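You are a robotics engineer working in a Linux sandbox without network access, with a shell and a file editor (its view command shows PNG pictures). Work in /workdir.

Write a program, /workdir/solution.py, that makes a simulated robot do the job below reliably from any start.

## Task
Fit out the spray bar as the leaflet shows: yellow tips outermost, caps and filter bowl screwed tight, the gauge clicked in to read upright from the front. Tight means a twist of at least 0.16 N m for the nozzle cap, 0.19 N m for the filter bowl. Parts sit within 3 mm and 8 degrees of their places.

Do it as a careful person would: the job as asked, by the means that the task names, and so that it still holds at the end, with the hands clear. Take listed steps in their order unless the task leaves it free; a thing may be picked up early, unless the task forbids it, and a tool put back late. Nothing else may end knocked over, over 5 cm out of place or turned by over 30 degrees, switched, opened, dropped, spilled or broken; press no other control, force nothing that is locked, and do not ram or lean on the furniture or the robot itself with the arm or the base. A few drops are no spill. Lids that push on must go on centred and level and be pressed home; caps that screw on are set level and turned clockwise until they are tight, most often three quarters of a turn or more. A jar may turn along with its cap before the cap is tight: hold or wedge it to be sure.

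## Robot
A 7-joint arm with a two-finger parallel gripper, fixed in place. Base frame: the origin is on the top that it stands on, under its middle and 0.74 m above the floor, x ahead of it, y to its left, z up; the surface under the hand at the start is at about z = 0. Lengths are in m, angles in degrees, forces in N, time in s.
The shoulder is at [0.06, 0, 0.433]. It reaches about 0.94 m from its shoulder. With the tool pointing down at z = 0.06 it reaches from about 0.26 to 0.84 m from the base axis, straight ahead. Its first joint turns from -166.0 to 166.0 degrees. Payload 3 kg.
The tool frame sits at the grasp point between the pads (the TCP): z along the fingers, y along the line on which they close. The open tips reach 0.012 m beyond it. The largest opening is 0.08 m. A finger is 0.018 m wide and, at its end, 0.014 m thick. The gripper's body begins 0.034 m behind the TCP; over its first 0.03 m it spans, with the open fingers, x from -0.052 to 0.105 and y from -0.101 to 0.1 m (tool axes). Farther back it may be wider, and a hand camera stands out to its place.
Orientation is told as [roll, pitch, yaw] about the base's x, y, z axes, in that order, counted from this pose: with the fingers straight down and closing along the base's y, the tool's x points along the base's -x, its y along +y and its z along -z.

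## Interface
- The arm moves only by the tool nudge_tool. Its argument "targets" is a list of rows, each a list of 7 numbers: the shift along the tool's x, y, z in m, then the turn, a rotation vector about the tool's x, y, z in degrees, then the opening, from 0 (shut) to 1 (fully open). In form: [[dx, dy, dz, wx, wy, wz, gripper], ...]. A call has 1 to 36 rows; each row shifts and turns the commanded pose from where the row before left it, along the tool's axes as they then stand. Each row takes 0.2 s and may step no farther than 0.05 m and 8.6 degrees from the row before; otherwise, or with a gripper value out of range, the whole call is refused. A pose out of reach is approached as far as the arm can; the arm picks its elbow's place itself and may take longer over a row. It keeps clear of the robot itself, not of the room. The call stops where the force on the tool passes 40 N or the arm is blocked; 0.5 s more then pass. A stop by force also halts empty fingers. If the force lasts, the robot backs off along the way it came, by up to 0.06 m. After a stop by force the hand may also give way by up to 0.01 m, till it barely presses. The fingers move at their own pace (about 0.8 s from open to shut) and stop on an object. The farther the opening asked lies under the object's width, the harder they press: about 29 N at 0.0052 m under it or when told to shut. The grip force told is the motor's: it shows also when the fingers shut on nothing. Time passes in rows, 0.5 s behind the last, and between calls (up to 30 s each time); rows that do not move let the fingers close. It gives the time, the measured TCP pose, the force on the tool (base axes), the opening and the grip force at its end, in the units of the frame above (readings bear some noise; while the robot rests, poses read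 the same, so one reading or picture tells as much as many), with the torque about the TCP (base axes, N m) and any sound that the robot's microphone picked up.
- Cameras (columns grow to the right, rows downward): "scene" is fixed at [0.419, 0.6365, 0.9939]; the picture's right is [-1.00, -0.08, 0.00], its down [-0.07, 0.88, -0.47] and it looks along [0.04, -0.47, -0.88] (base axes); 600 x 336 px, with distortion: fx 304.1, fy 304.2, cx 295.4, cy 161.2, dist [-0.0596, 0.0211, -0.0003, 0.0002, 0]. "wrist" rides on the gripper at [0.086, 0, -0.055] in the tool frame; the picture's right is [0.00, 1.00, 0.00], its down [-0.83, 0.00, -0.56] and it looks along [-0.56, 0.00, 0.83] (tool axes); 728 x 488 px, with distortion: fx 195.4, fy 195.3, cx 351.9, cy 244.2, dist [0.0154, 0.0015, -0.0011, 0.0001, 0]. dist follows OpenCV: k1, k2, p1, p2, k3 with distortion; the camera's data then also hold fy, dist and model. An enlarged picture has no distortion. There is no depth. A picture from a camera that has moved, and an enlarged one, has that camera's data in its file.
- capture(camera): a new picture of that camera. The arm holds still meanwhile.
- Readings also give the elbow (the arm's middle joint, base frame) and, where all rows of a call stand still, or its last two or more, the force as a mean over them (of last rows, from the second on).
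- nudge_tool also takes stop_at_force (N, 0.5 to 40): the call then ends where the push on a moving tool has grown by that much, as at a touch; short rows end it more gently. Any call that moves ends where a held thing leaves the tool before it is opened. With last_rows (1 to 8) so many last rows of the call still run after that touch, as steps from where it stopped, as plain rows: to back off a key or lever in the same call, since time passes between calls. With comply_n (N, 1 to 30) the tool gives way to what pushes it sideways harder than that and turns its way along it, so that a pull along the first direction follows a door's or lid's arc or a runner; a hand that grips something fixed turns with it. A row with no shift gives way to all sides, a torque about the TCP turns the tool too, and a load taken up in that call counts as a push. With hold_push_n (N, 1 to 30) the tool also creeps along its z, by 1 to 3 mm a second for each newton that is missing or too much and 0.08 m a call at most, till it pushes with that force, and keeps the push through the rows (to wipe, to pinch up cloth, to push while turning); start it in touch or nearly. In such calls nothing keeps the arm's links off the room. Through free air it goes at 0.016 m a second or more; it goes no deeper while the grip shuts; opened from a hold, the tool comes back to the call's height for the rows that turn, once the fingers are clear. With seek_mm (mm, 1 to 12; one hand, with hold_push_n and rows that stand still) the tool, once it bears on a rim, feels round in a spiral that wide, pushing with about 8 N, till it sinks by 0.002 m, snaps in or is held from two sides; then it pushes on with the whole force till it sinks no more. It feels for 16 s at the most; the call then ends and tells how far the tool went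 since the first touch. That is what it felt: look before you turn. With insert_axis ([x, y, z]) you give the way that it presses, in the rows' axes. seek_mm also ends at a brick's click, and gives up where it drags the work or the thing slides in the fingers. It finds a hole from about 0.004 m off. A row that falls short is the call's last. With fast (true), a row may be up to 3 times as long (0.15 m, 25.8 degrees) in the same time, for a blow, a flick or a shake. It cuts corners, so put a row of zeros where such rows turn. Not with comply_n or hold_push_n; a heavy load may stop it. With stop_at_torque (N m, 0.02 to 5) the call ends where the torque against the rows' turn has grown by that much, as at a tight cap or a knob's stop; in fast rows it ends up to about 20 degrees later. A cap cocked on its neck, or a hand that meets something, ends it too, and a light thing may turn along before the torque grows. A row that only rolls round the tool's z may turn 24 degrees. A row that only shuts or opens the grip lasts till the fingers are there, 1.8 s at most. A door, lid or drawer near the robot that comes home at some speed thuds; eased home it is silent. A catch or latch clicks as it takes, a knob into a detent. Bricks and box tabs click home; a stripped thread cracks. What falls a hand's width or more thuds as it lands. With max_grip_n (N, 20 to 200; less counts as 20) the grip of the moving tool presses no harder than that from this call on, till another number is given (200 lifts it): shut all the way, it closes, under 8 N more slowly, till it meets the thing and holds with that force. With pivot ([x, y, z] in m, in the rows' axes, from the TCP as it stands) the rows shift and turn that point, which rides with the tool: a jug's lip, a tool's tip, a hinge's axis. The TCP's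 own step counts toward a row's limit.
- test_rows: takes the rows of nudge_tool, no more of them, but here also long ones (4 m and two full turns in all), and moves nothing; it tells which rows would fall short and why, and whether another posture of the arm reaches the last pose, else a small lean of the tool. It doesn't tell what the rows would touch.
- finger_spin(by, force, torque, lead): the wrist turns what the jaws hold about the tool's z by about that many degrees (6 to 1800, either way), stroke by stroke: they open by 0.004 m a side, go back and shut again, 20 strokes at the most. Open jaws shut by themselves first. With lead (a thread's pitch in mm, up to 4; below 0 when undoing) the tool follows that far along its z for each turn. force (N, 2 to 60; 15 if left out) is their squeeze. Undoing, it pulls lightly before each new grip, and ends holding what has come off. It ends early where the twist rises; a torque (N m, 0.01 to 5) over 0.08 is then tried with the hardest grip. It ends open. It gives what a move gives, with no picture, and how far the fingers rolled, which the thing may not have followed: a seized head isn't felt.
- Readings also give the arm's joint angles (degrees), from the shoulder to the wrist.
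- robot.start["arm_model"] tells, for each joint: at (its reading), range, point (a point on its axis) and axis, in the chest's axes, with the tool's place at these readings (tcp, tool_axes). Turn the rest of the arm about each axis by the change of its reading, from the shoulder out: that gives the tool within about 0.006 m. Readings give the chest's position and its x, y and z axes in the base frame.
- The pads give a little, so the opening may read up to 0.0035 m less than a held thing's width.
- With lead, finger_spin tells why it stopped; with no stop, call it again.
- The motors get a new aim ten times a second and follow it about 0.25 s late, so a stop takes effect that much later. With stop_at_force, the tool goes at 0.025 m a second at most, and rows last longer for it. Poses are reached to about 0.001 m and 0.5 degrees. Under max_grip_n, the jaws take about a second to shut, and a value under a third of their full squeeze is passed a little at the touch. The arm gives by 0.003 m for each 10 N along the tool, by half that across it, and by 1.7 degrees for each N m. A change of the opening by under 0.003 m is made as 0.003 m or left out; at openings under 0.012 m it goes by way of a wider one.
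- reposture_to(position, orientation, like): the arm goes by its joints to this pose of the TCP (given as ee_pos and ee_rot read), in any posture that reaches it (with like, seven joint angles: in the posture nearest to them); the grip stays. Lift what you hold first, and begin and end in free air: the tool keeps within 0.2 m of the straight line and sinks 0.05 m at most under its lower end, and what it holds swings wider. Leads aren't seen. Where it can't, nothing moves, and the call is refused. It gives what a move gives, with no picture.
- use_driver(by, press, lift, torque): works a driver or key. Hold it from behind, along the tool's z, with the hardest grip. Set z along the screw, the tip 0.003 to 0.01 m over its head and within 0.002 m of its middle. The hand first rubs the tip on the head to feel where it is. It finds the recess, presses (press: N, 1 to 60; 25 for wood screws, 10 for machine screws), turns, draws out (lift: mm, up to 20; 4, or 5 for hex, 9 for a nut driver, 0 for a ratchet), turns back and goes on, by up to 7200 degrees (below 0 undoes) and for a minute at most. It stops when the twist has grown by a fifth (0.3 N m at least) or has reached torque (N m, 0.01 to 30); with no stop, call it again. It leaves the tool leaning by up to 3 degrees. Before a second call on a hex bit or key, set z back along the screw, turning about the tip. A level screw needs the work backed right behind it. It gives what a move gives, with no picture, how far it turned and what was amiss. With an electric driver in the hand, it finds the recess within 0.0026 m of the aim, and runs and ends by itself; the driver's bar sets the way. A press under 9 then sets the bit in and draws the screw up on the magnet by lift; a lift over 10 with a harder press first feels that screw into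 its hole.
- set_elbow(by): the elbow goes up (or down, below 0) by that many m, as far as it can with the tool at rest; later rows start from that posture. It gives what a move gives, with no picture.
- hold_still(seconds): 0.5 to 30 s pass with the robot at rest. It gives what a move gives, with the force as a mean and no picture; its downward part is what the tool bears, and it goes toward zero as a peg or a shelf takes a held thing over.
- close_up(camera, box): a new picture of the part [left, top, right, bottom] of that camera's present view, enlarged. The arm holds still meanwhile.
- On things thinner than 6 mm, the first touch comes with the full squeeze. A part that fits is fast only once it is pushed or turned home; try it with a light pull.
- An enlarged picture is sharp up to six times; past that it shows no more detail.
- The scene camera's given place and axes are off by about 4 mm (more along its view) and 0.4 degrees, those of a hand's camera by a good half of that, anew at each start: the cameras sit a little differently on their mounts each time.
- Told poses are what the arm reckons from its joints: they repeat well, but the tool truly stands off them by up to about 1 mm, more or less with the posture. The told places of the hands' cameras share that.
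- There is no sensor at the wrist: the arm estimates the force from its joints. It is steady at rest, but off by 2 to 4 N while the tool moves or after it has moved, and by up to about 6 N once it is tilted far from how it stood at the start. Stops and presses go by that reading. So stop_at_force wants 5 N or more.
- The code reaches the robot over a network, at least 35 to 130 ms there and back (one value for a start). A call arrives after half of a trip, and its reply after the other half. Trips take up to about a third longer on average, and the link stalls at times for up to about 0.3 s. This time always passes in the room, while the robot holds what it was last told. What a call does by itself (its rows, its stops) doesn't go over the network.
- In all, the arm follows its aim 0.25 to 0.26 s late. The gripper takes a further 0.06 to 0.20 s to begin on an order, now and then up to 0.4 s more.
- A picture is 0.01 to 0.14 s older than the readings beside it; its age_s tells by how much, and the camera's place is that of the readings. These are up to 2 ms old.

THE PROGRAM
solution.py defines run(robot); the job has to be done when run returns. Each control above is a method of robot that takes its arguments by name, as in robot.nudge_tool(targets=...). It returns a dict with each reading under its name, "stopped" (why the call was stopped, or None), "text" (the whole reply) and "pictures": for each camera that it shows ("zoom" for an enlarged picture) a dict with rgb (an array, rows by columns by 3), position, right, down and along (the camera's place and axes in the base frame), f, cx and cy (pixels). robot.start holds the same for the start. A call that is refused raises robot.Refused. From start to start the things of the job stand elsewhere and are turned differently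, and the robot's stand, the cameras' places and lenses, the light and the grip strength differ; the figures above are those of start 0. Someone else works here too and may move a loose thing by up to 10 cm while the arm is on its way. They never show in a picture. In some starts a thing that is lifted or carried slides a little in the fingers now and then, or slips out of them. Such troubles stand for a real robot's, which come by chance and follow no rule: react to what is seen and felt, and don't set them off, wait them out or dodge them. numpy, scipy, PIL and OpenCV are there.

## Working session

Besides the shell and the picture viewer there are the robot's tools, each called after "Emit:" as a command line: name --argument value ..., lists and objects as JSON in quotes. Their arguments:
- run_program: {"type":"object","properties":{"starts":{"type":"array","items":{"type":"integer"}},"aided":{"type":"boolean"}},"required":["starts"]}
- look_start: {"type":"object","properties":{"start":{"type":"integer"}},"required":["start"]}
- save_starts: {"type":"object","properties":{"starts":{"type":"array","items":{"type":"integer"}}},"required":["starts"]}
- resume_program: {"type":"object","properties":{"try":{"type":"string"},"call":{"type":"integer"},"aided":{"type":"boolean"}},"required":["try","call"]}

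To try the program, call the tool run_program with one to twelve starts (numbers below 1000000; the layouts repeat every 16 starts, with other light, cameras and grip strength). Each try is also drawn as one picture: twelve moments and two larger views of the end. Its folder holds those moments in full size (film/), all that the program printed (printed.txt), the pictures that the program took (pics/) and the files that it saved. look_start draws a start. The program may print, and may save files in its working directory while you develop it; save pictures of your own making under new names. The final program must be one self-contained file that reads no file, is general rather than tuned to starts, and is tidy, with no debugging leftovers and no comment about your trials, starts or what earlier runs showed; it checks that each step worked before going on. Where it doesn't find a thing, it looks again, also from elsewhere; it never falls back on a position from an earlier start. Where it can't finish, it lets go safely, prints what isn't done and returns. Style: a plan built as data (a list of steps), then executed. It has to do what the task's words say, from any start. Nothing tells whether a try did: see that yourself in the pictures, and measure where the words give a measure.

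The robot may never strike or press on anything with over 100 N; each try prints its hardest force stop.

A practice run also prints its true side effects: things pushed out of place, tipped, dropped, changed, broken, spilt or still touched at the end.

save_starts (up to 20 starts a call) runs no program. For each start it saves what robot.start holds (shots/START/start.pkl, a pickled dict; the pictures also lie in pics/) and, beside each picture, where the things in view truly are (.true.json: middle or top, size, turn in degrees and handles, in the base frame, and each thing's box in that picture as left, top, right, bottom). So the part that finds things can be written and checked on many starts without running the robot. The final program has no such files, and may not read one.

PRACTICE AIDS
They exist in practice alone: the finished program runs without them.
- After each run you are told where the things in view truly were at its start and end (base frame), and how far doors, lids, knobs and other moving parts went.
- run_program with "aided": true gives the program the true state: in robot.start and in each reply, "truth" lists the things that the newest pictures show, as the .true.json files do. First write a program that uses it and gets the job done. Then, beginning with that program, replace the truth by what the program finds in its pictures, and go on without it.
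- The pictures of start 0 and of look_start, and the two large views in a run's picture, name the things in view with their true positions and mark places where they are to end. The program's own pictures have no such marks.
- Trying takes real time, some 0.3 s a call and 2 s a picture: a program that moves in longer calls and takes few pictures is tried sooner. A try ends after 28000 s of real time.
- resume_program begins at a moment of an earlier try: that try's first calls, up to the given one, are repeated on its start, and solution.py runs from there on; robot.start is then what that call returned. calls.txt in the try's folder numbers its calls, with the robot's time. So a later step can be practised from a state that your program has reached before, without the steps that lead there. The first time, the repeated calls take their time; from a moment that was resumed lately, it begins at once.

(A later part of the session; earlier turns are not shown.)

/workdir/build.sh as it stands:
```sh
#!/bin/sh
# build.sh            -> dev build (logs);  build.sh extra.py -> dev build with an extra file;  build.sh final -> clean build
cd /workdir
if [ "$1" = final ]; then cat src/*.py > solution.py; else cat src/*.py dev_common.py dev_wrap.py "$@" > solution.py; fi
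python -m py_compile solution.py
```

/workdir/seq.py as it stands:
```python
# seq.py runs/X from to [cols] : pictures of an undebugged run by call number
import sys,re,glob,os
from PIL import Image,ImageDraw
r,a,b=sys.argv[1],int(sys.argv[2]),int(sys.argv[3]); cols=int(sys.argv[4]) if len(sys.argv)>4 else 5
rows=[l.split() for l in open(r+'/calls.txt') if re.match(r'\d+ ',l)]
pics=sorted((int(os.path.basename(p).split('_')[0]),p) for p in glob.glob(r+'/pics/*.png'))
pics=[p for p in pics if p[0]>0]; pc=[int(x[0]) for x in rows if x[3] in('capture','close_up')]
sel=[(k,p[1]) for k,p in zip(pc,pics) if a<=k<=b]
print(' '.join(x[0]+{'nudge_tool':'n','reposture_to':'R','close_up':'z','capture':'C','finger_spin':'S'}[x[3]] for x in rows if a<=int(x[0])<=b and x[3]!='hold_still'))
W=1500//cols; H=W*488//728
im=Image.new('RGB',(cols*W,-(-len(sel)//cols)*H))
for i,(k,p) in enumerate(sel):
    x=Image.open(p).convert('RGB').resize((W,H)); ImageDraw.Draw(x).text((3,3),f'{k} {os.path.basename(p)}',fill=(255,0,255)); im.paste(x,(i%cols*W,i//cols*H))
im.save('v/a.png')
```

Emit:
run_program --starts '[239,240,241,242,243,244,245,246,247,248,249,250]' --aided false

```text
start 239: the program ran to its end; ended at 1508 s after 796 calls; force stops 0; side effects: none; picture: runs/057_start239/film.png
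truly, at the start (base frame, m): nozzle strainer middle [0.447, 0.594, 0.022], turned 25.0 degrees; nozzle seal middle [0.284, 0.687, 0.017], turned -90.0 degrees; yellow spray tip middle [0.327, -0.092, 0.011], turned -114.0 degrees; nozzle strainer middle [0.036, 0.449, 0.022], turned 115.0 degrees; nozzle seal middle [0.284, 0.642, 0.017], turned -90.0 degrees; blue spray tip middle [0.223, -0.198, 0.011], turned -179.0 degrees; nozzle strainer middle [0.261, 0.359, 0.026], turned -113.0 degrees; nozzle seal middle [0.284, 0.597, 0.017], turned -90.0 degrees; blue spray tip middle [0.263, 0.01, 0.011], turned -104.0 degrees; nozzle strainer middle [0.333, 0.208, 0.026], turned 75.0 degrees; nozzle seal middle [0.284, 0.552, 0.017], turned -90.0 degrees; yellow spray tip middle [0.244, -0.04, 0.011], turned -72.0 degrees; filter element middle [0.546, 0.631, 0.028], turned -133.0 degrees; nozzle cap middle [0.329, -0.011, 0.014], turned -98.0 degrees; nozzle cap middle [0.48, -0.083, 0.014], turned -168.0 degrees; nozzle cap middle [0.513, 0.008, 0.014], turned -74.0 degrees
truly, at the end (base frame, m): yellow spray tip middle [0.301, 0.168, 0.097], turned -75.0 degrees; blue spray tip middle [0.301, 0.233, 0.097], turned -79.0 degrees; blue spray tip middle [0.3, 0.298, 0.097], turned -104.0 degrees; yellow spray tip middle [0.301, 0.363, 0.097], turned -52.0 degrees; filter element middle [0.3, 0.437, 0.072], turned -73.0 degrees; nozzle cap middle [0.3, 0.363, 0.079], turned -131.0 degrees; nozzle cap middle [0.3, 0.168, 0.079], turned 138.0 degrees; nozzle cap middle [0.3, 0.298, 0.08], turned -89.0 degrees; nozzle cap middle [0.3, 0.233, 0.079], turned -138.0 degrees; filter bowl middle [0.3, 0.437, 0.082], turned -116.0 degrees; pressure gauge middle [0.3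, 0.1, 0.072], turned -90.0 degrees; leaflet middle [0.502, 0.298, 0.133], turned -87.0 degrees

start 240: the program ran to its end; ended at 1701 s after 949 calls; force stops 0; side effects: none; picture: runs/057_start240/film.png
truly, at the start (base frame, m): nozzle strainer middle [0.378, 0.166, 0.022], turned 48.0 degrees; nozzle seal middle [0.687, 0.286, 0.017], turned -135.0 degrees; yellow spray tip middle [0.095, -0.21, 0.011], turned -103.0 degrees; nozzle strainer middle [0.605, 0.024, 0.022], turned 160.0 degrees; nozzle seal middle [0.655, 0.254, 0.017], turned -135.0 degrees; blue spray tip middle [0.196, -0.266, 0.011], turned 174.0 degrees; nozzle strainer middle [0.388, 0.233, 0.022], turned 172.0 degrees; nozzle seal middle [0.623, 0.222, 0.017], turned -135.0 degrees; blue spray tip middle [0.175, -0.215, 0.011], turned -165.0 degrees; nozzle strainer middle [0.829, 0.14, 0.022], turned 47.0 degrees; nozzle seal middle [0.591, 0.19, 0.017], turned -135.0 degrees; yellow spray tip middle [0.056, -0.241, 0.011], turned -132.0 degrees; filter element middle [0.548, 0.387, 0.028], turned -129.0 degrees; nozzle cap middle [0.24, -0.226, 0.014], turned -151.0 degrees; nozzle cap middle [0.14, -0.313, 0.014], turned -141.0 degrees; nozzle cap middle [0.372, -0.352, 0.014], turned -138.0 degrees
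truly, at the end (base frame, m): yellow spray tip middle [0.468, 0.045, 0.097], turned -159.0 degrees; blue spray tip middle [0.376, -0.047, 0.097], turned -136.0 degrees; blue spray tip middle [0.422, -0.001, 0.097], turned -125.0 degrees; yellow spray tip middle [0.331, -0.093, 0.097], turned -61.0 degrees; filter element middle [0.522, 0.097, 0.072], turned -159.0 degrees; nozzle cap middle [0.469, 0.045, 0.079], turned -165.0 degrees; nozzle cap middle [0.377, -0.047, 0.079], turned -176.0 degrees; nozzle cap middle [0.331, -0.093, 0.079], turned 107.0 degrees; nozzle cap middle [0.423, -0.001, 0.079], turned 9.0 degrees; filter bowl middle [0.521, 0.097, 0.082], turned -173.0 degrees; pressure gauge middle [0.283, -0.141, 0.072], turned -136.0 degrees; leaflet middle [0.598, -0.208, 0.133], turned -135.0 degrees

start 241: the program ran to its end; ended at 1645 s after 890 calls; force stops 0; side effects: none; picture: runs/057_start241/film.png
truly, at the start (base frame, m): nozzle seal middle [0.787, -0.284, 0.017], turned 180.0 degrees; yellow spray tip middle [0.146, -0.166, 0.011], turned -109.0 degrees; nozzle strainer middle [0.733, -0.197, 0.022], turned -104.0 degrees; nozzle seal middle [0.742, -0.284, 0.017], turned 180.0 degrees; blue spray tip middle [-0.067, -0.384, 0.011], turned -167.0 degrees; nozzle strainer middle [0.565, -0.183, 0.022], turned -172.0 degrees; nozzle seal middle [0.697, -0.284, 0.017], turned 180.0 degrees; blue spray tip middle [0.123, -0.223, 0.011], turned -152.0 degrees; nozzle strainer middle [0.321, -0.205, 0.022], turned 72.0 degrees; nozzle seal middle [0.652, -0.284, 0.017], turned 180.0 degrees; yellow spray tip middle [0.093, -0.4, 0.011], turned 179.0 degrees; filter element middle [0.602, -0.348, 0.028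], turned -172.0 degrees; nozzle cap middle [0.178, -0.47, 0.014], turned -168.0 degrees; nozzle cap middle [-0.008, -0.317, 0.014], turned 74.0 degrees; nozzle cap middle [0.105, -0.325, 0.014], turned -168.0 degrees; nozzle cap middle [0.028, -0.483, 0.014], turned -143.0 degrees
truly, at the end (base frame, m): yellow spray tip middle [0.269, -0.3, 0.097], turned -129.0 degrees; blue spray tip middle [0.334, -0.3, 0.097], turned -107.0 degrees; blue spray tip middle [0.398, -0.3, 0.097], turned -162.0 degrees; yellow spray tip middle [0.463, -0.3, 0.097], turned -132.0 degrees; filter element middle [0.537, -0.3, 0.072], turned -172.0 degrees; nozzle cap middle [0.463, -0.3, 0.079], turned 119.0 degrees; nozzle cap middle [0.333, -0.3, 0.079], turned 19.0 degrees; nozzle cap middle [0.398, -0.3, 0.079], turned 160.0 degrees; nozzle cap middle [0.268, -0.3, 0.079], turned 157.0 degrees; filter bowl middle [0.537, -0.3, 0.082], turned 140.0 degrees; pressure gauge middle [0.2, -0.3, 0.072], turned 180.0 degrees; leaflet middle [0.467, -0.53, 0.133], turned -173.0 degrees

start 242: the program ran to its end; ended at 1642 s after 878 calls; force stops 0; side effects: none; picture: runs/057_start242/film.png
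truly, at the start (base frame, m): nozzle strainer middle [0.431, 0.41, 0.022], turned 102.0 degrees; nozzle seal middle [0.284, 0.687, 0.017], turned -90.0 degrees; nozzle strainer middle [0.391, 0.467, 0.022], turned -6.0 degrees; nozzle seal middle [0.284, 0.642, 0.017], turned -90.0 degrees; nozzle strainer middle [0.202, 0.737, 0.022], turned 171.0 degrees; nozzle seal middle [0.284, 0.597, 0.017], turned -90.0 degrees; blue spray tip middle [0.387, 0.111, 0.011], turned -71.0 degrees; nozzle strainer middle [0.222, 0.278, 0.022], turned 155.0 degrees; nozzle seal middle [0.284, 0.552, 0.017], turned -90.0 degrees; yellow spray tip middle [0.26, -0.07, 0.011], turned -80.0 degrees; filter element middle [0.396, 0.303, 0.028], turned -81.0 degrees; nozzle cap middle [0.461, -0.003, 0.014], turned -86.0 degrees; nozzle cap middle [0.209, -0.103, 0.014], turned -92.0 degrees; nozzle cap middle [0.337, 0.02, 0.014], turned -60.0 degrees; nozzle cap middle [0.345, -0.087, 0.014], turned -72.0 degrees; filter bowl middle [0.193, 0.517, 0.023], turned -121.0 degrees
truly, at the end (base frame, m): yellow spray tip middle [0.301, 0.168, 0.097], turned -68.0 degrees; blue spray tip middle [0.301, 0.233, 0.097], turned -27.0 degrees; blue spray tip middle [0.301, 0.298, 0.097], turned -42.0 degrees; yellow spray tip middle [0.3, 0.363, 0.097], turned -40.0 degrees; filter element middle [0.3, 0.437, 0.072], turned -51.0 degrees; nozzle cap middle [0.3, 0.298, 0.079], turned -124.0 degrees; nozzle cap middle [0.3, 0.168, 0.079], turned 25.0 degrees; nozzle cap middle [0.3, 0.363, 0.079], turned -62.0 degrees; nozzle cap middle [0.3, 0.233, 0.079], turned -108.0 degrees; filter bowl middle [0.3, 0.437, 0.082], turned 114.0 degrees; pressure gauge middle [0.3, 0.1, 0.072],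 turned -90.0 degrees; leaflet middle [0.557, 0.364, 0.133], turned -91.0 degrees

start 243: the program ran to its end; ended at 1563 s after 835 calls; force stops 0; side effects: none; picture: runs/057_start243/film.png
truly, at the start (base frame, m): nozzle strainer middle [0.817, -0.384, 0.022], turned 32.0 degrees; nozzle seal middle [0.787, -0.284, 0.017], turned 180.0 degrees; yellow spray tip middle [0.125, -0.167, 0.011], turned -180.0 degrees; nozzle strainer middle [0.701, -0.162, 0.022], turned -108.0 degrees; nozzle seal middle [0.742, -0.284, 0.017], turned 180.0 degrees; blue spray tip middle [-0.06, -0.257, 0.011], turned -176.0 degrees; nozzle strainer middle [0.446, -0.413, 0.022], turned 14.0 degrees; nozzle seal middle [0.697, -0.284, 0.017], turned 180.0 degrees; blue spray tip middle [0.166, -0.206, 0.011], turned -158.0 degrees; nozzle strainer middle [0.552, -0.395, 0.022], turned -100.0 degrees; nozzle seal middle [0.652, -0.284, 0.017], turned 180.0 degrees; yellow spray tip middle [0.023, -0.238, 0.011], turned -178.0 degrees; filter element middle [0.875, -0.185, 0.028], turned -18.0 degrees; nozzle cap middle [0.075, -0.215, 0.014], turned -164.0 degrees; nozzle cap middle [-0.001, -0.325, 0.014], turned 168.0 degrees; nozzle cap middle [0.124, -0.389, 0.014], turned -10.0 degrees
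truly, at the end (base frame, m): yellow spray tip middle [0.268, -0.3, 0.097], turned 159.0 degrees; blue spray tip middle [0.398, -0.301, 0.097], turned -106.0 degrees; blue spray tip middle [0.333, -0.301, 0.097], turned 172.0 degrees; yellow spray tip middle [0.463, -0.3, 0.097], turned -106.0 degrees; filter element middle [0.537, -0.3, 0.072], turned -88.0 degrees; nozzle cap middle [0.398, -0.3, 0.079], turned -16.0 degrees; nozzle cap middle [0.268, -0.3, 0.079], turned 118.0 degrees; nozzle cap middle [0.463, -0.3, 0.079], turned -65.0 degrees; nozzle cap middle [0.333, -0.3, 0.079], turned -49.0 degrees; filter bowl middle [0.537, -0.3, 0.082], turned 141.0 degrees; pressure gauge middle [0.2, -0.3, 0.072], turned 180.0 degrees; leaflet middle [0.396, -0.575, 0.133], turned 179.0 degrees

start 244: the program ran to its end; ended at 1598 s after 853 calls; force stops 0; side effects: none; picture: runs/057_start244/film.png
truly, at the start (base frame, m): nozzle strainer middle [0.384, 0.24, 0.022], turned -65.0 degrees; nozzle seal middle [0.284, 0.487, 0.017], turned -90.0 degrees; yellow spray tip middle [0.399, -0.219, 0.011], turned -125.0 degrees; nozzle strainer middle [0.381, 0.414, 0.022], turned 19.0 degrees; nozzle seal middle [0.284, 0.442, 0.017], turned -90.0 degrees; blue spray tip middle [0.332, -0.25, 0.011], turned -81.0 degrees; nozzle strainer middle [0.332, 0.234, 0.026], turned -70.0 degrees; nozzle seal middle [0.284, 0.397, 0.017], turned -90.0 degrees; blue spray tip middle [0.222, -0.206, 0.011], turned -125.0 degrees; nozzle strainer middle [0.187, 0.052, 0.022], turned 114.0 degrees; nozzle seal middle [0.284, 0.353, 0.017], turned -90.0 degrees; yellow spray tip middle [0.259, -0.298, 0.011], turned -93.0 degrees; filter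 element middle [0.111, 0.379, 0.028], turned -6.0 degrees; nozzle cap middle [0.328, -0.168, 0.014], turned -96.0 degrees; nozzle cap middle [0.197, -0.299, 0.014], turned -83.0 degrees; nozzle cap middle [0.401, -0.135, 0.014], turned -94.0 degrees
truly, at the end (base frame, m): yellow spray tip middle [0.301, 0.163, 0.097], turned -66.0 degrees; blue spray tip middle [0.3, 0.032, 0.097], turned -31.0 degrees; blue spray tip middle [0.3, 0.098, 0.097], turned -55.0 degrees; yellow spray tip middle [0.299, -0.032, 0.097], turned -54.0 degrees; filter element middle [0.3, 0.237, 0.072], turned -46.0 degrees; nozzle cap middle [0.3, 0.098, 0.079], turned -164.0 degrees; nozzle cap middle [0.3, -0.032, 0.079], turned 159.0 degrees; nozzle cap middle [0.3, 0.163, 0.079], turned 89.0 degrees; nozzle cap middle [0.3, 0.033, 0.079], turned -120.0 degrees; filter bowl middle [0.3, 0.237, 0.082], turned -174.0 degrees; pressure gauge middle [0.3, -0.1, 0.072], turned -90.0 degrees; leaflet middle [0.52, 0.122, 0.133], turned -90.0 degrees

start 245: the program ran to its end; ended at 1426 s after 751 calls; force stops 0; side effects: none; picture: runs/057_start245/film.png
truly, at the start (base frame, m): nozzle strainer middle [0.467, 0.179, 0.022], turned 28.0 degrees; nozzle seal middle [0.687, 0.286, 0.017], turned -135.0 degrees; yellow spray tip middle [0.169, -0.242, 0.011], turned 84.0 degrees; nozzle strainer middle [0.766, 0.133, 0.022], turned -17.0 degrees; nozzle seal middle [0.655, 0.254, 0.017], turned -135.0 degrees; blue spray tip middle [0.229, -0.336, 0.011], turned 62.0 degrees; nozzle strainer middle [0.637, 0.082, 0.022], turned -52.0 degrees; nozzle seal middle [0.623, 0.222, 0.017], turned -135.0 degrees; blue spray tip middle [0.384, -0.178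, 0.011], turned -23.0 degrees; nozzle strainer middle [0.478, -0.075, 0.022], turned 14.0 degrees; nozzle seal middle [0.591, 0.19, 0.017], turned -135.0 degrees; yellow spray tip middle [0.17, -0.133, 0.011], turned -97.0 degrees; filter element middle [0.538, 0.232, 0.028], turned -57.0 degrees; nozzle cap middle [0.133, -0.187, 0.014], turned -137.0 degrees; nozzle cap middle [0.238, -0.238, 0.014], turned -134.0 degrees; nozzle cap middle [0.302, -0.276, 0.014], turned -140.0 degrees
truly, at the end (base frame, m): yellow spray tip middle [0.469, 0.045, 0.097], turned 143.0 degrees; blue spray tip middle [0.377, -0.047, 0.097], turned 112.0 degrees; blue spray tip middle [0.423, -0.001, 0.097], turned 7.0 degrees; yellow spray tip middle [0.331, -0.093, 0.097], turned -76.0 degrees; filter element middle [0.522, 0.097, 0.072], turned -78.0 degrees; nozzle cap middle [0.331, -0.093, 0.079], turned -32.0 degrees; nozzle cap middle [0.423, -0.001, 0.079], turned 175.0 degrees; nozzle cap middle [0.469, 0.045, 0.079], turned 178.0 degrees; nozzle cap middle [0.377, -0.047, 0.079], turned 109.0 degrees; filter bowl middle [0.521, 0.097, 0.082], turned 74.0 degrees; pressure gauge middle [0.283, -0.141, 0.072], turned -135.0 degrees; leaflet middle [0.549, -0.245, 0.133], turned -132.0 degrees

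start 246: the program ran to its end; ended at 1585 s after 899 calls; force stops 1, the hardest at 40 N; side effects: none; picture: runs/057_start246/film.png
truly, at the start (base frame, m): nozzle strainer middle [0.547, 0.235, 0.022], turned 130.0 degrees; nozzle seal middle [0.687, 0.286, 0.017], turned -135.0 degrees; yellow spray tip middle [0.195, -0.272, 0.011], turned -142.0 degrees; nozzle strainer middle [0.643, 0.074, 0.022], turned -176.0 degrees; nozzle seal middle [0.655, 0.254, 0.017], turned -135.0 degrees; blue spray tip middle [0.195, -0.345, 0.011], turned -145.0 degrees; nozzle strainer middle [0.761, 0.135, 0.022], turned -120.0 degrees; nozzle seal middle [0.623, 0.222, 0.017], turned -135.0 degrees; blue spray tip middle [0.222, -0.235, 0.011], turned 138.0 degrees; nozzle strainer middle [0.46, 0.295, 0.022], turned -17.0 degrees; nozzle seal middle [0.591, 0.19, 0.017], turned -135.0 degrees; yellow spray tip middle [0.081, -0.258, 0.011], turned 71.0 degrees; filter element middle [0.788, 0.342, 0.028], turned 129.0 degrees; nozzle cap middle [0.167, -0.136, 0.014], turned -112.0 degrees; nozzle cap middle [0.307, -0.229, 0.014], turned -134.0 degrees; nozzle cap middle [0.251, -0.319, 0.014], turned 163.0 degrees
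truly, at the end (base frame, m): yellow spray tip middle [0.469, 0.044, 0.097], turned -53.0 degrees; blue spray tip middle [0.377, -0.048, 0.097], turned -55.0 degrees; blue spray tip middle [0.423, -0.002, 0.097], turned -162.0 degrees; yellow spray tip middle [0.332, -0.093, 0.097], turned 140.0 degrees; filter element middle [0.521, 0.098, 0.072], turned 119.0 degrees; nozzle cap middle [0.331, -0.093, 0.079], turned 174.0 degrees; nozzle cap middle [0.377, -0.047, 0.079], turned 7.0 degrees; nozzle cap middle [0.469, 0.045, 0.079], turned 172.0 degrees; nozzle cap middle [0.423, -0.001, 0.079], turned 150.0 degrees; filter bowl middle [0.521, 0.097, 0.082], turned -167.0 degrees; pressure gauge middle [0.283, -0.141, 0.072], turned -135.0 degrees; leaflet middle [0.596, -0.188, 0.133], turned -134.0 degrees

start 247: the program ran to its end; ended at 1677 s after 909 calls; force stops 0; side effects: none; picture: runs/057_start247/film.png
truly, at the start (base frame, m): nozzle strainer middle [0.282, 0.757, 0.022], turned 68.0 degrees; nozzle seal middle [0.284, 0.687, 0.017], turned -90.0 degrees; yellow spray tip middle [0.171, 0.033, 0.011], turned -118.0 degrees; nozzle strainer middle [0.224, 0.543, 0.022], turned -135.0 degrees; nozzle seal middle [0.284, 0.642, 0.017], turned -90.0 degrees; blue spray tip middle [0.192, -0.175, 0.011], turned -81.0 degrees; nozzle strainer middle [0.092, 0.506, 0.022], turned 153.0 degrees; nozzle seal middle [0.284, 0.597, 0.017], turned -90.0 degrees; blue spray tip middle [0.282, 0.05, 0.011], turned -71.0 degrees; nozzle strainer middle [0.198, 0.251, 0.022], turned -19.0 degrees; nozzle seal middle [0.284, 0.553, 0.017], turned -90.0 degrees; yellow spray tip middle [0.28, 0.0, 0.011], turned -76.0 degrees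; filter element middle [0.396, 0.284, 0.028], turned 153.0 degrees; nozzle cap middle [0.336, 0.036, 0.014], turned -115.0 degrees; nozzle cap middle [0.315, -0.055, 0.014], turned -88.0 degrees; nozzle cap middle [0.46, 0.05, 0.014], turned -89.0 degrees
truly, at the end (base frame, m): yellow spray tip middle [0.3, 0.168, 0.097], turned -68.0 degrees; blue spray tip middle [0.3, 0.298, 0.097], turned 48.0 degrees; blue spray tip middle [0.3, 0.233, 0.097], turned 58.0 degrees; yellow spray tip middle [0.301, 0.363, 0.097], turned -85.0 degrees; filter element middle [0.3, 0.437, 0.072], turned -176.0 degrees; nozzle cap middle [0.3, 0.363, 0.079], turned -89.0 degrees; nozzle cap middle [0.3, 0.298, 0.079], turned -90.0 degrees; nozzle cap middle [0.3, 0.168, 0.079], turned -68.0 degrees; nozzle cap middle [0.3, 0.233, 0.079], turned -62.0 degrees; filter bowl middle [0.3, 0.437, 0.082], turned -117.0 degrees; pressure gauge middle [0.3, 0.1, 0.072], turned -90.0 degrees; leaflet middle [0.539, 0.297, 0.133], turned -90.0 degrees

start 248: the program ran to its end; ended at 530 s after 455 calls; force stops 0; side effects: none; picture: runs/057_start248/film.png
truly, at the start (base frame, m): nozzle strainer middle [0.634, 0.177, 0.022], turned 95.0 degrees; nozzle seal middle [0.758, 0.427, 0.017], turned -135.0 degrees; yellow spray tip middle [0.413, -0.088, 0.011], turned -103.0 degrees; nozzle strainer middle [0.599, 0.124, 0.022], turned 38.0 degrees; nozzle seal middle [0.726, 0.395, 0.017], turned -135.0 degrees; blue spray tip middle [0.168, -0.051, 0.011], turned -155.0 degrees; nozzle strainer middle [0.461, 0.418, 0.022], turned 85.0 degrees; nozzle seal middle [0.694, 0.363, 0.017], turned -135.0 degrees; blue spray tip middle [0.307, -0.035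, 0.011], turned -101.0 degrees; nozzle strainer middle [0.865, 0.172, 0.022], turned -86.0 degrees; nozzle seal middle [0.662, 0.331, 0.017], turned -135.0 degrees; yellow spray tip middle [0.216, -0.192, 0.011], turned -142.0 degrees; filter element middle [0.399, 0.132, 0.028], turned 81.0 degrees; nozzle cap middle [0.239, 0.002, 0.014], turned -121.0 degrees; nozzle cap middle [0.265, -0.113, 0.014], turned 129.0 degrees; nozzle cap middle [0.362, -0.155, 0.014], turned 17.0 degrees
truly, at the end (base frame, m): nozzle seal middle [0.758, 0.427, 0.017], turned -135.0 degrees; yellow spray tip middle [0.413, -0.088, 0.011], turned -103.0 degrees; nozzle strainer middle [0.539, 0.185, 0.072], turned 136.0 degrees; nozzle seal middle [0.726, 0.395, 0.017], turned -135.0 degrees; blue spray tip middle [0.168, -0.051, 0.011], turned -155.0 degrees; nozzle strainer middle [0.461, 0.418, 0.022], turned 85.0 degrees; nozzle seal middle [0.538, 0.187, 0.091], turned 130.0 degrees; blue spray tip middle [0.307, -0.035, 0.011], turned -101.0 degrees; nozzle seal middle [0.488, 0.227, 0.002], turned -62.0 degrees; yellow spray tip middle [0.216, -0.192, 0.011], turned -142.0 degrees; filter element middle [0.399, 0.132, 0.028], turned 81.0 degrees; nozzle cap middle [0.239, 0.002, 0.014], turned -121.0 degrees; nozzle cap middle [0.265, -0.113, 0.014], turned 129.0 degrees; nozzle cap middle [0.362, -0.155, 0.014], turned 17.0 degrees; nozzle cap middle [0.435, -0.217, 0.014], turned -145.0 degrees; filter bowl middle [0.377, 0.249, 0.031], turned -143.0 degrees
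Stopped because there is no room to put the seal down. Not done: seal on port 1, yellow tip on port 1, cap on port 1, strainer on port 2, strainer on port 3, strainer on port 4, seal on port 2, seal on port 3, seal on port 4, blue tip on port 2, blue tip on port 3, yellow tip on port 4, cap on port 2, cap on port 3, cap on port 4, filter element on neck, filter bowl on neck, gauge on coupler.

start 249: the program ran to its end; ended at 1691 s after 977 calls; force stops 1, the hardest at 40 N; side effects: none; picture: runs/057_start249/film.png
truly, at the start (base frame, m): nozzle strainer middle [0.562, 0.015, 0.022], turned -172.0 degrees; nozzle seal middle [0.687, 0.286, 0.017], turned -135.0 degrees; yellow spray tip middle [0.145, -0.215, 0.011], turned -107.0 degrees; nozzle strainer middle [0.496, 0.184, 0.022], turned -135.0 degrees; nozzle seal middle [0.655, 0.254, 0.017], turned -135.0 degrees; blue spray tip middle [0.054, -0.31, 0.011], turned -116.0 degrees; nozzle strainer middle [0.392, 0.255, 0.022], turned 125.0 degrees; nozzle seal middle [0.623, 0.222, 0.017], turned -135.0 degrees; blue spray tip middle [0.219, -0.161, 0.011], turned -128.0 degrees; nozzle strainer middle [0.46, -0.102, 0.022], turned 36.0 degrees; nozzle seal middle [0.591, 0.19, 0.017], turned -135.0 degrees; yellow spray tip middle [0.083, -0.177, 0.011], turned -139.0 degrees; filter element middle [0.731, 0.378, 0.028], turned -35.0 degrees; nozzle cap middle [0.149, -0.141, 0.014], turned -107.0 degrees; nozzle cap middle [0.173, -0.297, 0.014], turned -156.0 degrees; nozzle cap middle [0.331, -0.297, 0.014], turned -145.0 degrees
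truly, at the end (base frame, m): yellow spray tip middle [0.468, 0.045, 0.097], turned -42.0 degrees; blue spray tip middle [0.422, -0.001, 0.097], turned -27.0 degrees; blue spray tip middle [0.376, -0.047, 0.097], turned -38.0 degrees; yellow spray tip middle [0.33, -0.093, 0.097], turned -79.0 degrees; filter element middle [0.522, 0.098, 0.072], turned -55.0 degrees; nozzle cap middle [0.331, -0.093, 0.079], turned -131.0 degrees; nozzle cap middle [0.377, -0.047, 0.079], turned 158.0 degrees; nozzle cap middle [0.469, 0.045, 0.079], turned 175.0 degrees; nozzle cap middle [0.423, -0.001, 0.079], turned -161.0 degrees; filter bowl middle [0.521, 0.097, 0.082], turned -162.0 degrees; pressure gauge middle [0.283, -0.141, 0.072], turned -135.0 degrees; leaflet middle [0.659, -0.135, 0.133], turned -136.0 degrees

start 250: the program ran to its end; ended at 1637 s after 841 calls; force stops 0; side effects: none; picture: runs/057_start250/film.png
truly, at the start (base frame, m): nozzle strainer middle [0.743, -0.45, 0.022], turned -61.0 degrees; nozzle seal middle [0.837, -0.284, 0.017], turned 180.0 degrees; yellow spray tip middle [0.111, -0.388, 0.011], turned 151.0 degrees; nozzle strainer middle [0.606, -0.387, 0.022], turned 64.0 degrees; nozzle seal middle [0.792, -0.284, 0.017], turned 180.0 degrees; blue spray tip middle [-0.041, -0.241, 0.011], turned -35.0 degrees; nozzle strainer middle [0.612, -0.194, 0.022], turned -22.0 degrees; nozzle seal middle [0.747, -0.284, 0.017], turned 180.0 degrees; nozzle strainer middle [0.881, -0.231, 0.022], turned 148.0 degrees; nozzle seal middle [0.702, -0.284, 0.017], turned 180.0 degrees; yellow spray tip middle [0.018, -0.213, 0.011], turned 149.0 degrees; filter element middle [0.674, -0.03, 0.028], turned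 -37.0 degrees; nozzle cap middle [0.25, -0.423, 0.014], turned -148.0 degrees; nozzle cap middle [0.098, -0.216, 0.014], turned 155.0 degrees; nozzle cap middle [0.125, -0.33, 0.014], turned -25.0 degrees; nozzle cap middle [0.026, -0.371, 0.014], turned 177.0 degrees
truly, at the end (base frame, m): yellow spray tip middle [0.513, -0.3, 0.097], turned -159.0 degrees; blue spray tip middle [0.384, -0.3, 0.097], turned 43.0 degrees; blue spray tip middle [0.449, -0.3, 0.097], turned 143.0 degrees; yellow spray tip middle [0.318, -0.301, 0.097], turned -129.0 degrees; filter element middle [0.587, -0.3, 0.072], turned -67.0 degrees; nozzle cap middle [0.513, -0.3, 0.079], turned -146.0 degrees; nozzle cap middle [0.383, -0.3, 0.079], turned -56.0 degrees; nozzle cap middle [0.448, -0.3, 0.079], turned -86.0 degrees; nozzle cap middle [0.318, -0.3, 0.079], turned 117.0 degrees; filter bowl middle [0.587, -0.3, 0.082], turned 144.0 degrees; pressure gauge middle [0.25, -0.3, 0.072], turned -180.0 degrees; leaflet middle [0.432, -0.572, 0.133], turned -179.0 degrees
```

View /workdir/runs/057_start248/film.png

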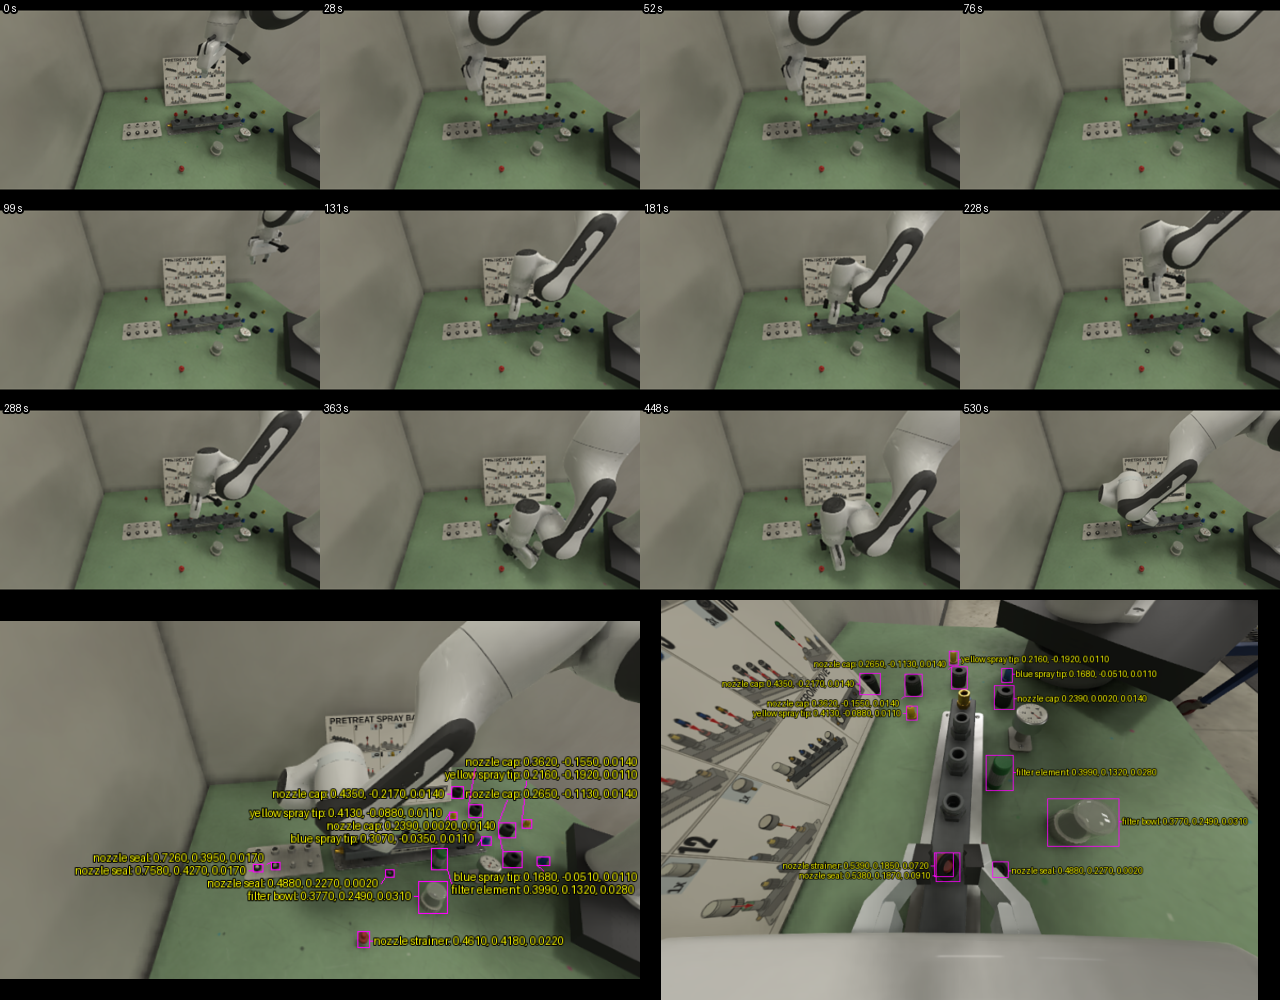

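```bash
cd /workdir && python seq.py runs/057_start248 160 345 7 && cp v/a.png v/b.png && python seq.py runs/057_start248 346 455 6; tail -32 runs/057_start248/calls.txt | cut -c1-200
```

```text
161z 163z 164n 165n 166n 168z 169n 170n 171n 172n 174z 175R 176R 178z 180z 181n 182n 183n 184n 185n 186n 187n 189z 190R 192z 193R 194R 196z 198z 199n 200n 201n 202n 203n 204n 205R 206R 207n 208n 209n 210n 211n 213C 215z 216R 217R 219z 221z 223R 224n 226C 227R 229z 231z 232n 233R 234R 236C 238z 240z 241n 242n 243n 245z 246n 247n 248n 249n 251z 252R 253R 255z 257R 258R 259n 260n 261n 262n 263n 265C 267z 269z 270R 271R 273z 275z 276n 277R 279C 281z 283z 284n 285n 286n 288z 289n 290n 291n 292n 294z 295R 296R 298z 300z 301n 302n 303n 304n 305n 306n 307n 309z 310R 312z 313R 315z 317z 318n 319n 320n 321n 322n 323n 324R 325R 326n 327n 328n 329n 330n 332C 334z 335R 336R 338z 340z 342R 343n 345C
346R 348z 349n 350R 351R 353C 355z 356n 357n 358n 360z 361n 362n 363n 364n 366z 368R 369n 370n 371n 372n 373n 375C 376R 377R 379z 380n 381R 382R 384C 386z 387n 388n 389n 391z 392n 393n 394n 395n 397z 398R 399R 401z 403z 404n 405n 406n 407n 408n 409n 410n 412z 413R 415z 416R 417R 419z 421z 422n 423n 424n 425n 426n 427n 428R 429R 430n 431n 432n 433n 434n 436C 437R 438R 440z 442z 443n 444n 445n 446n 447n 448n
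424 485.1 s nudge_tool
425 486.3 s nudge_tool
426 487.0 s nudge_tool
427 487.8 s nudge_tool
428 489.2 s reposture_to
429 490.6 s reposture_to
430 493.8 s nudge_tool
431 495.1 s nudge_tool
432 496.1 s nudge_tool
433 496.8 s nudge_tool
434 498.3 s nudge_tool
435 499.4 s hold_still
436 499.4 s capture
437 501.3 s reposture_to
438 502.4 s reposture_to
439 503.4 s hold_still
440 503.5 s close_up
441 504.6 s hold_still
442 504.6 s close_up
443 505.4 s nudge_tool
444 508.0 s nudge_tool
445 509.1 s nudge_tool
446 510.3 s nudge_tool
447 511.0 s nudge_tool
448 511.8 s nudge_tool
449 514.4 s hold_still
450 517.0 s hold_still
451 519.5 s hold_still
452 522.1 s hold_still
453 524.8 s hold_still
454 527.3 s hold_still
455 529.9 s hold_still
```

View /workdir/v/b.png

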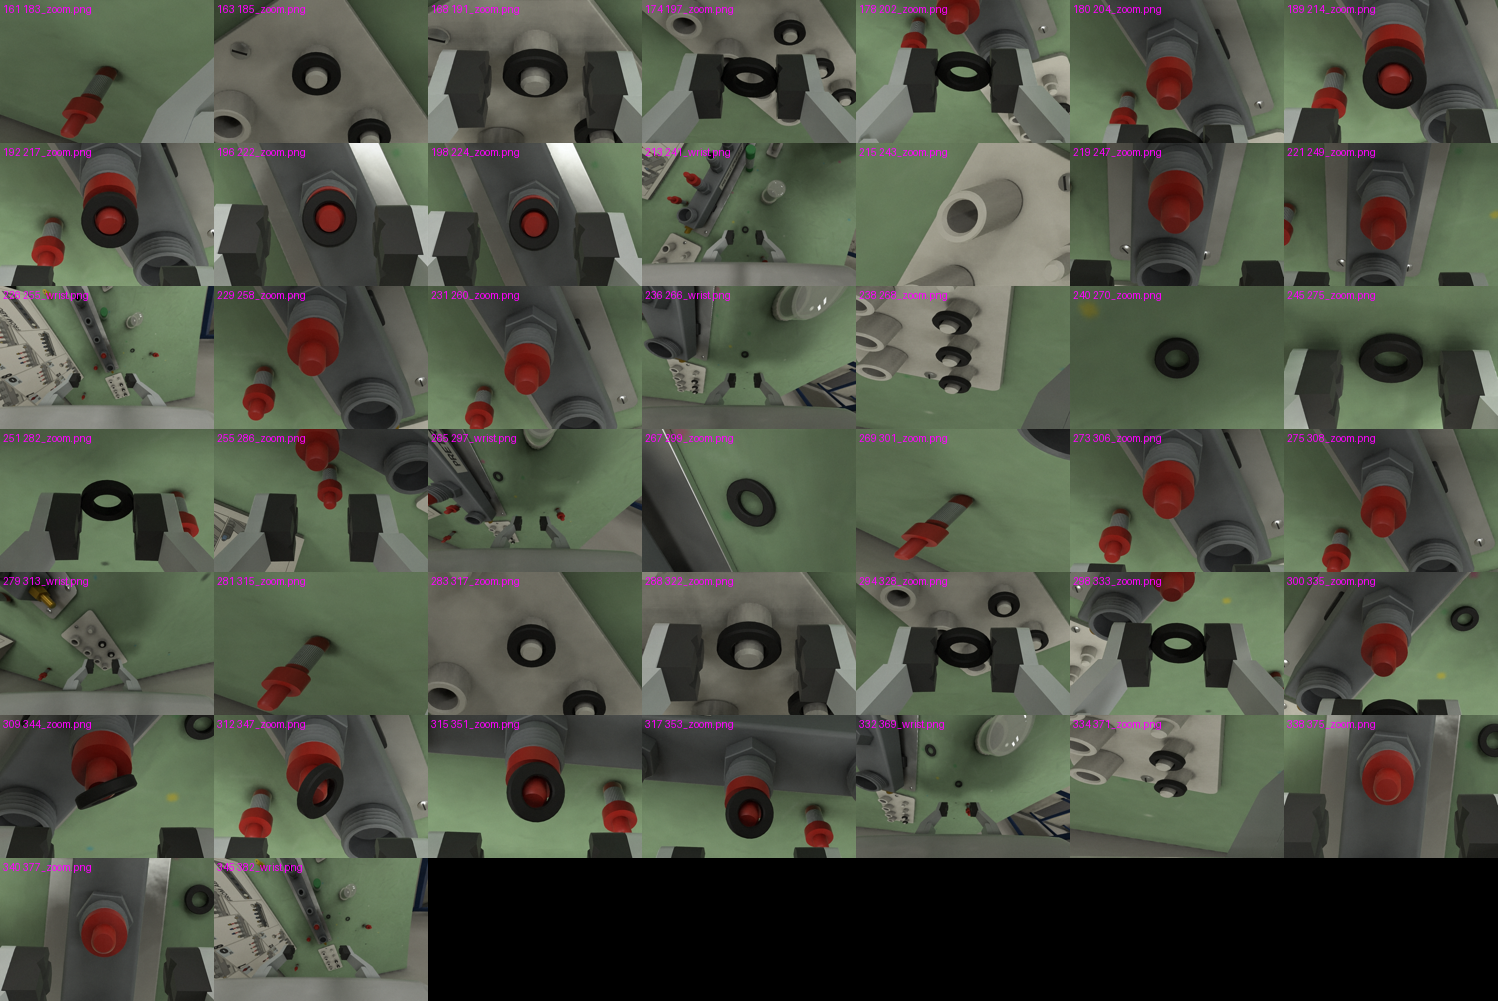

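View /workdir/v/a.png

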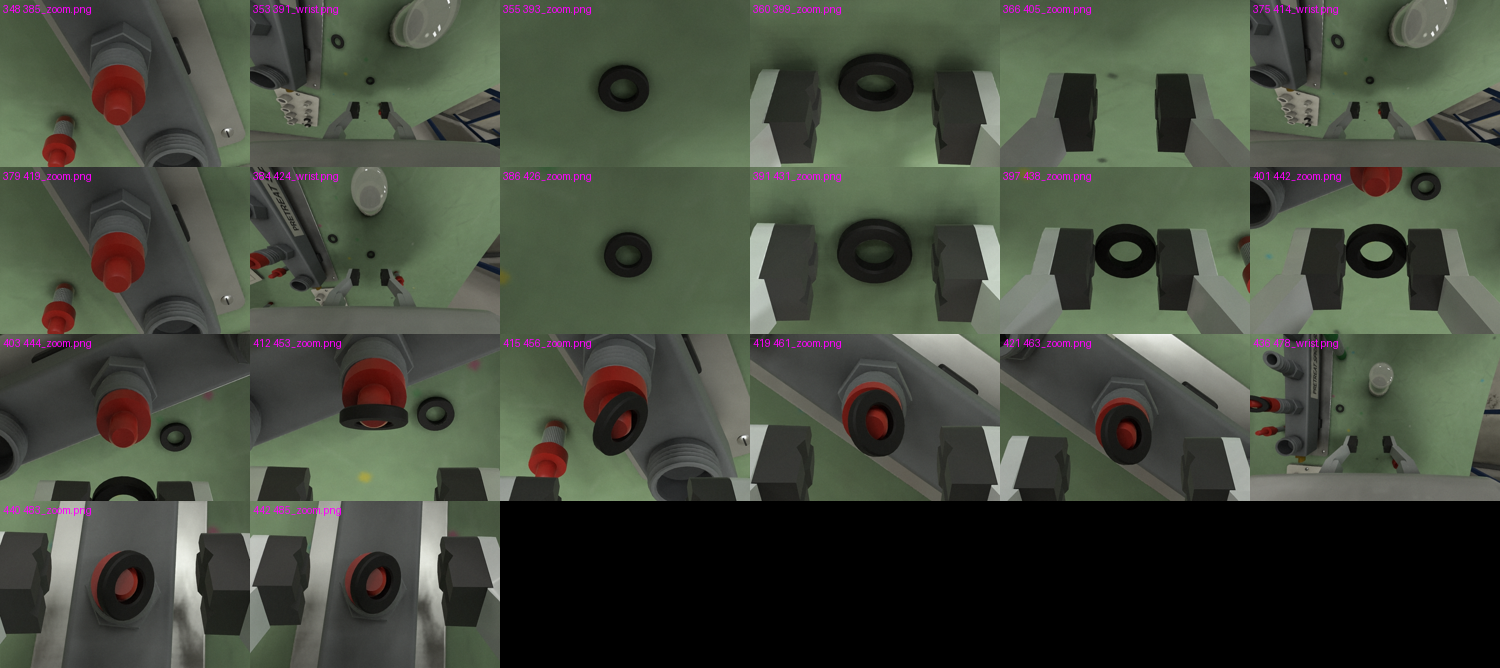

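```bash
cd /workdir && cat x_seal.py; cat x_four.py; cat tr.sh rg.sh; cat mkres.py; cat dev_common.py | head -70
```

```text
PLAN[:] = [(k, f'port {p}') for p in (1, 2, 3, 4) for k in (STRAINER, SEAL)] + [(YELLOW_TIP, 'port 1'), (BLUE_TIP, 'port 2')]
DROPS = (SEAL,)
PLAN[:] = PLAN[:4]
#!/bin/sh
# tr.sh runs/X... : troubles per run, per step
python3 - "$@" <<'P'
import sys,re
for r in sys.argv[1:]:
    out=[];n='';step=None;cur={}
    def flush():
        if cur and list(cur)!=['sd']: out.append(f"  {step}: "+'; '.join(f"{v[0]} {k}"+(f" x{v[1]}" if v[1]>1 else '') for k,v in cur.items()))
        cur.clear()
    for l in open(r+'/log.txt'):
        m=re.match(r'(\d+) ',l); n=m.group(1) if m else n; k=None
        m=re.search(r'> fit \((.*)\)',l)
        if m: flush(); step=m.group(1)
        if '!! TROUBLE' in l:
            k=re.sub(r'\bthe |\(.*','',l.split('TROUBLE in ')[1].strip())[:48]
            if k.endswith(' dropped'): k=None
            elif k.startswith('DROPTEST'): k='TEST '+k.split()[1]
        elif '> set_down' in l: k='sd'
        elif re.search('> (press_home|lift_off)',l): k=l.split()[2]
        elif 'left the tool' in l and re.match(r'\d+ ',l): k='DROP '+l.split()[1][:5]
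        if k: cur.setdefault(k,[n,0])[1]+=1
    flush(); print('==',r[5:],(open(r+'/printed.txt').read().strip().split('\n') or [''])[-1][:100]); print('\n'.join(out)) if out else 0
P
#!/bin/sh
# rg.sh run from to [width] : short log between two calls
./sh.sh "runs/$1" | awk -v a=$2 -v b=$3 '$1+0>=a {f=1} $1+0>b{f=0} f' | sed -e 's/ q\[[^]]*\]//' -e 's/stop_at_force/sf/' -e 's/{*stops so far.*//' | cut -c1-${4:-165}
# mkres.py devrun nfitted nsteps -> x_res.py : restores the surveyed bench for resume_program
import sys,base64
from off import *
from vw import *
run,n,m=sys.argv[1],int(sys.argv[2]),int(sys.argv[3])
d=pickle.load(open(run+'/bench.pkl','rb')); D=views_of(run); v=D[sorted(D)[40]]
mount=Frame(**v['tool']).inverse()@Frame(**v['camera'])
data={k:d[k] for k in d if k!='start'}; data['mount']=(mount.origin,mount.axes)
open('x_res.py','w').write(f'''
import base64, pickle
_D = pickle.loads(base64.b64decode({base64.b64encode(pickle.dumps(data))!r}))
def _survey(f):
    d=_D; b=Bench.__new__(Bench); K={{k.name:k for k in KINDS}}
    b.tint=d['tint']; b.bar=Frame(**d['bar']); b.top,b.tray,*b.leaflet=[Box(Frame(**fr),lo,hi) for fr,lo,hi in d['boxes']]
    loose=[Thing(K[k],Pose(**p)) for k,p in d['loose']]
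    b.perches=[(t.kind,t.pose.foot*(1,1,0)) for t in loose if t.kind.perch]
    b.fitted=[Thing(k,b.socket(s,k.seat),s) for k,s in PLAN[:{n}]]; b.handled={{k for k,s in PLAN[:{n}+1]}}
    b.loose=[t for t in loose if t.kind not in b.handled]; b.doubted=[]; b.elusive=None; b.refuted=[]
    f.bench=b; f.planner=Planner(f.arm,b); f.arm.mount=Frame(*d['mount'])
    f.look_at(b.bar.outer([.17,0,0])); f.look_at(b.bar.outer([.5,0,0]))
    PLAN[:]=PLAN[:{n+m}]
Fitter.survey=_survey
''')

import pickle as _pickle, time as _time
class Tap:
    """dev only: logs every call and keeps the pictures"""
    def __init__(s, robot):
        s._r = robot; s.start = robot.start; s.Refused = robot.Refused; s.n = 0; s.f = open('log.txt', 'w', buffering=1)
    def note(s, *a): print('  #', *a, file=s.f)
    def __getattr__(s, name):
        def call(**kw):
            short = {k: (f'{len(v)} rows sum {np.round(np.sum(v, 0)[:6] * [1e3, 1e3, 1e3, 1, 1, 1], 1).tolist()} g {v[-1][6] * 80:.1f}' if k == 'targets' else np.round(v, 3).tolist() if isinstance(v, (list, float)) else v) for k, v in kw.items()}
            try: r = getattr(s._r, name)(**kw)
            except s.Refused as e:
                print('REFUSED', name, short, e, file=s.f); raise
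            s.n += 1
            if name in ('capture', 'close_up'): print(s.n, name, file=s.f); s.truth = r.get('truth') or []
            elif name == 'test_rows': print(s.n, name, r['text'], file=s.f)
            elif name != 'hold_still' or kw['seconds'] > .5:
                extra = [l for l in r['text'].split('\n') if l.split(':')[0] not in r or l.startswith('stopped')]
                print(s.n, name, short, '->', r['time'], r['ee_pos'], r['ee_rot'], 'F', r['ft_force'], 'T', r['torque'], 'gap', r['finger_gap'], r['gripper_force'], r['stopped'] or '', extra or '',
                      {k: v for k, v in r.items() if k not in ('stopped', 'text', 'time', 'ee_pos', 'ee_rot', 'ft_force', 'torque', 'finger_gap', 'gripper_force', 'joint angles', 'elbow', 'chest position', 'chest axes', 'pictures', 'truth') and not k.startswith('joints allow')} or '',
                      r['joint angles'] if name == 'reposture_to' else '', file=s.f)
            return r
        return call
```

```bash
cd /workdir && cp solution.py final_057.py && printf "PLAN[:] = [(k, f'port {p}') for p in (1, 2, 3) for k in (STRAINER, SEAL)]\n" > x_s3.py && ./build.sh x_s3.py
```

```text
(no output)
```

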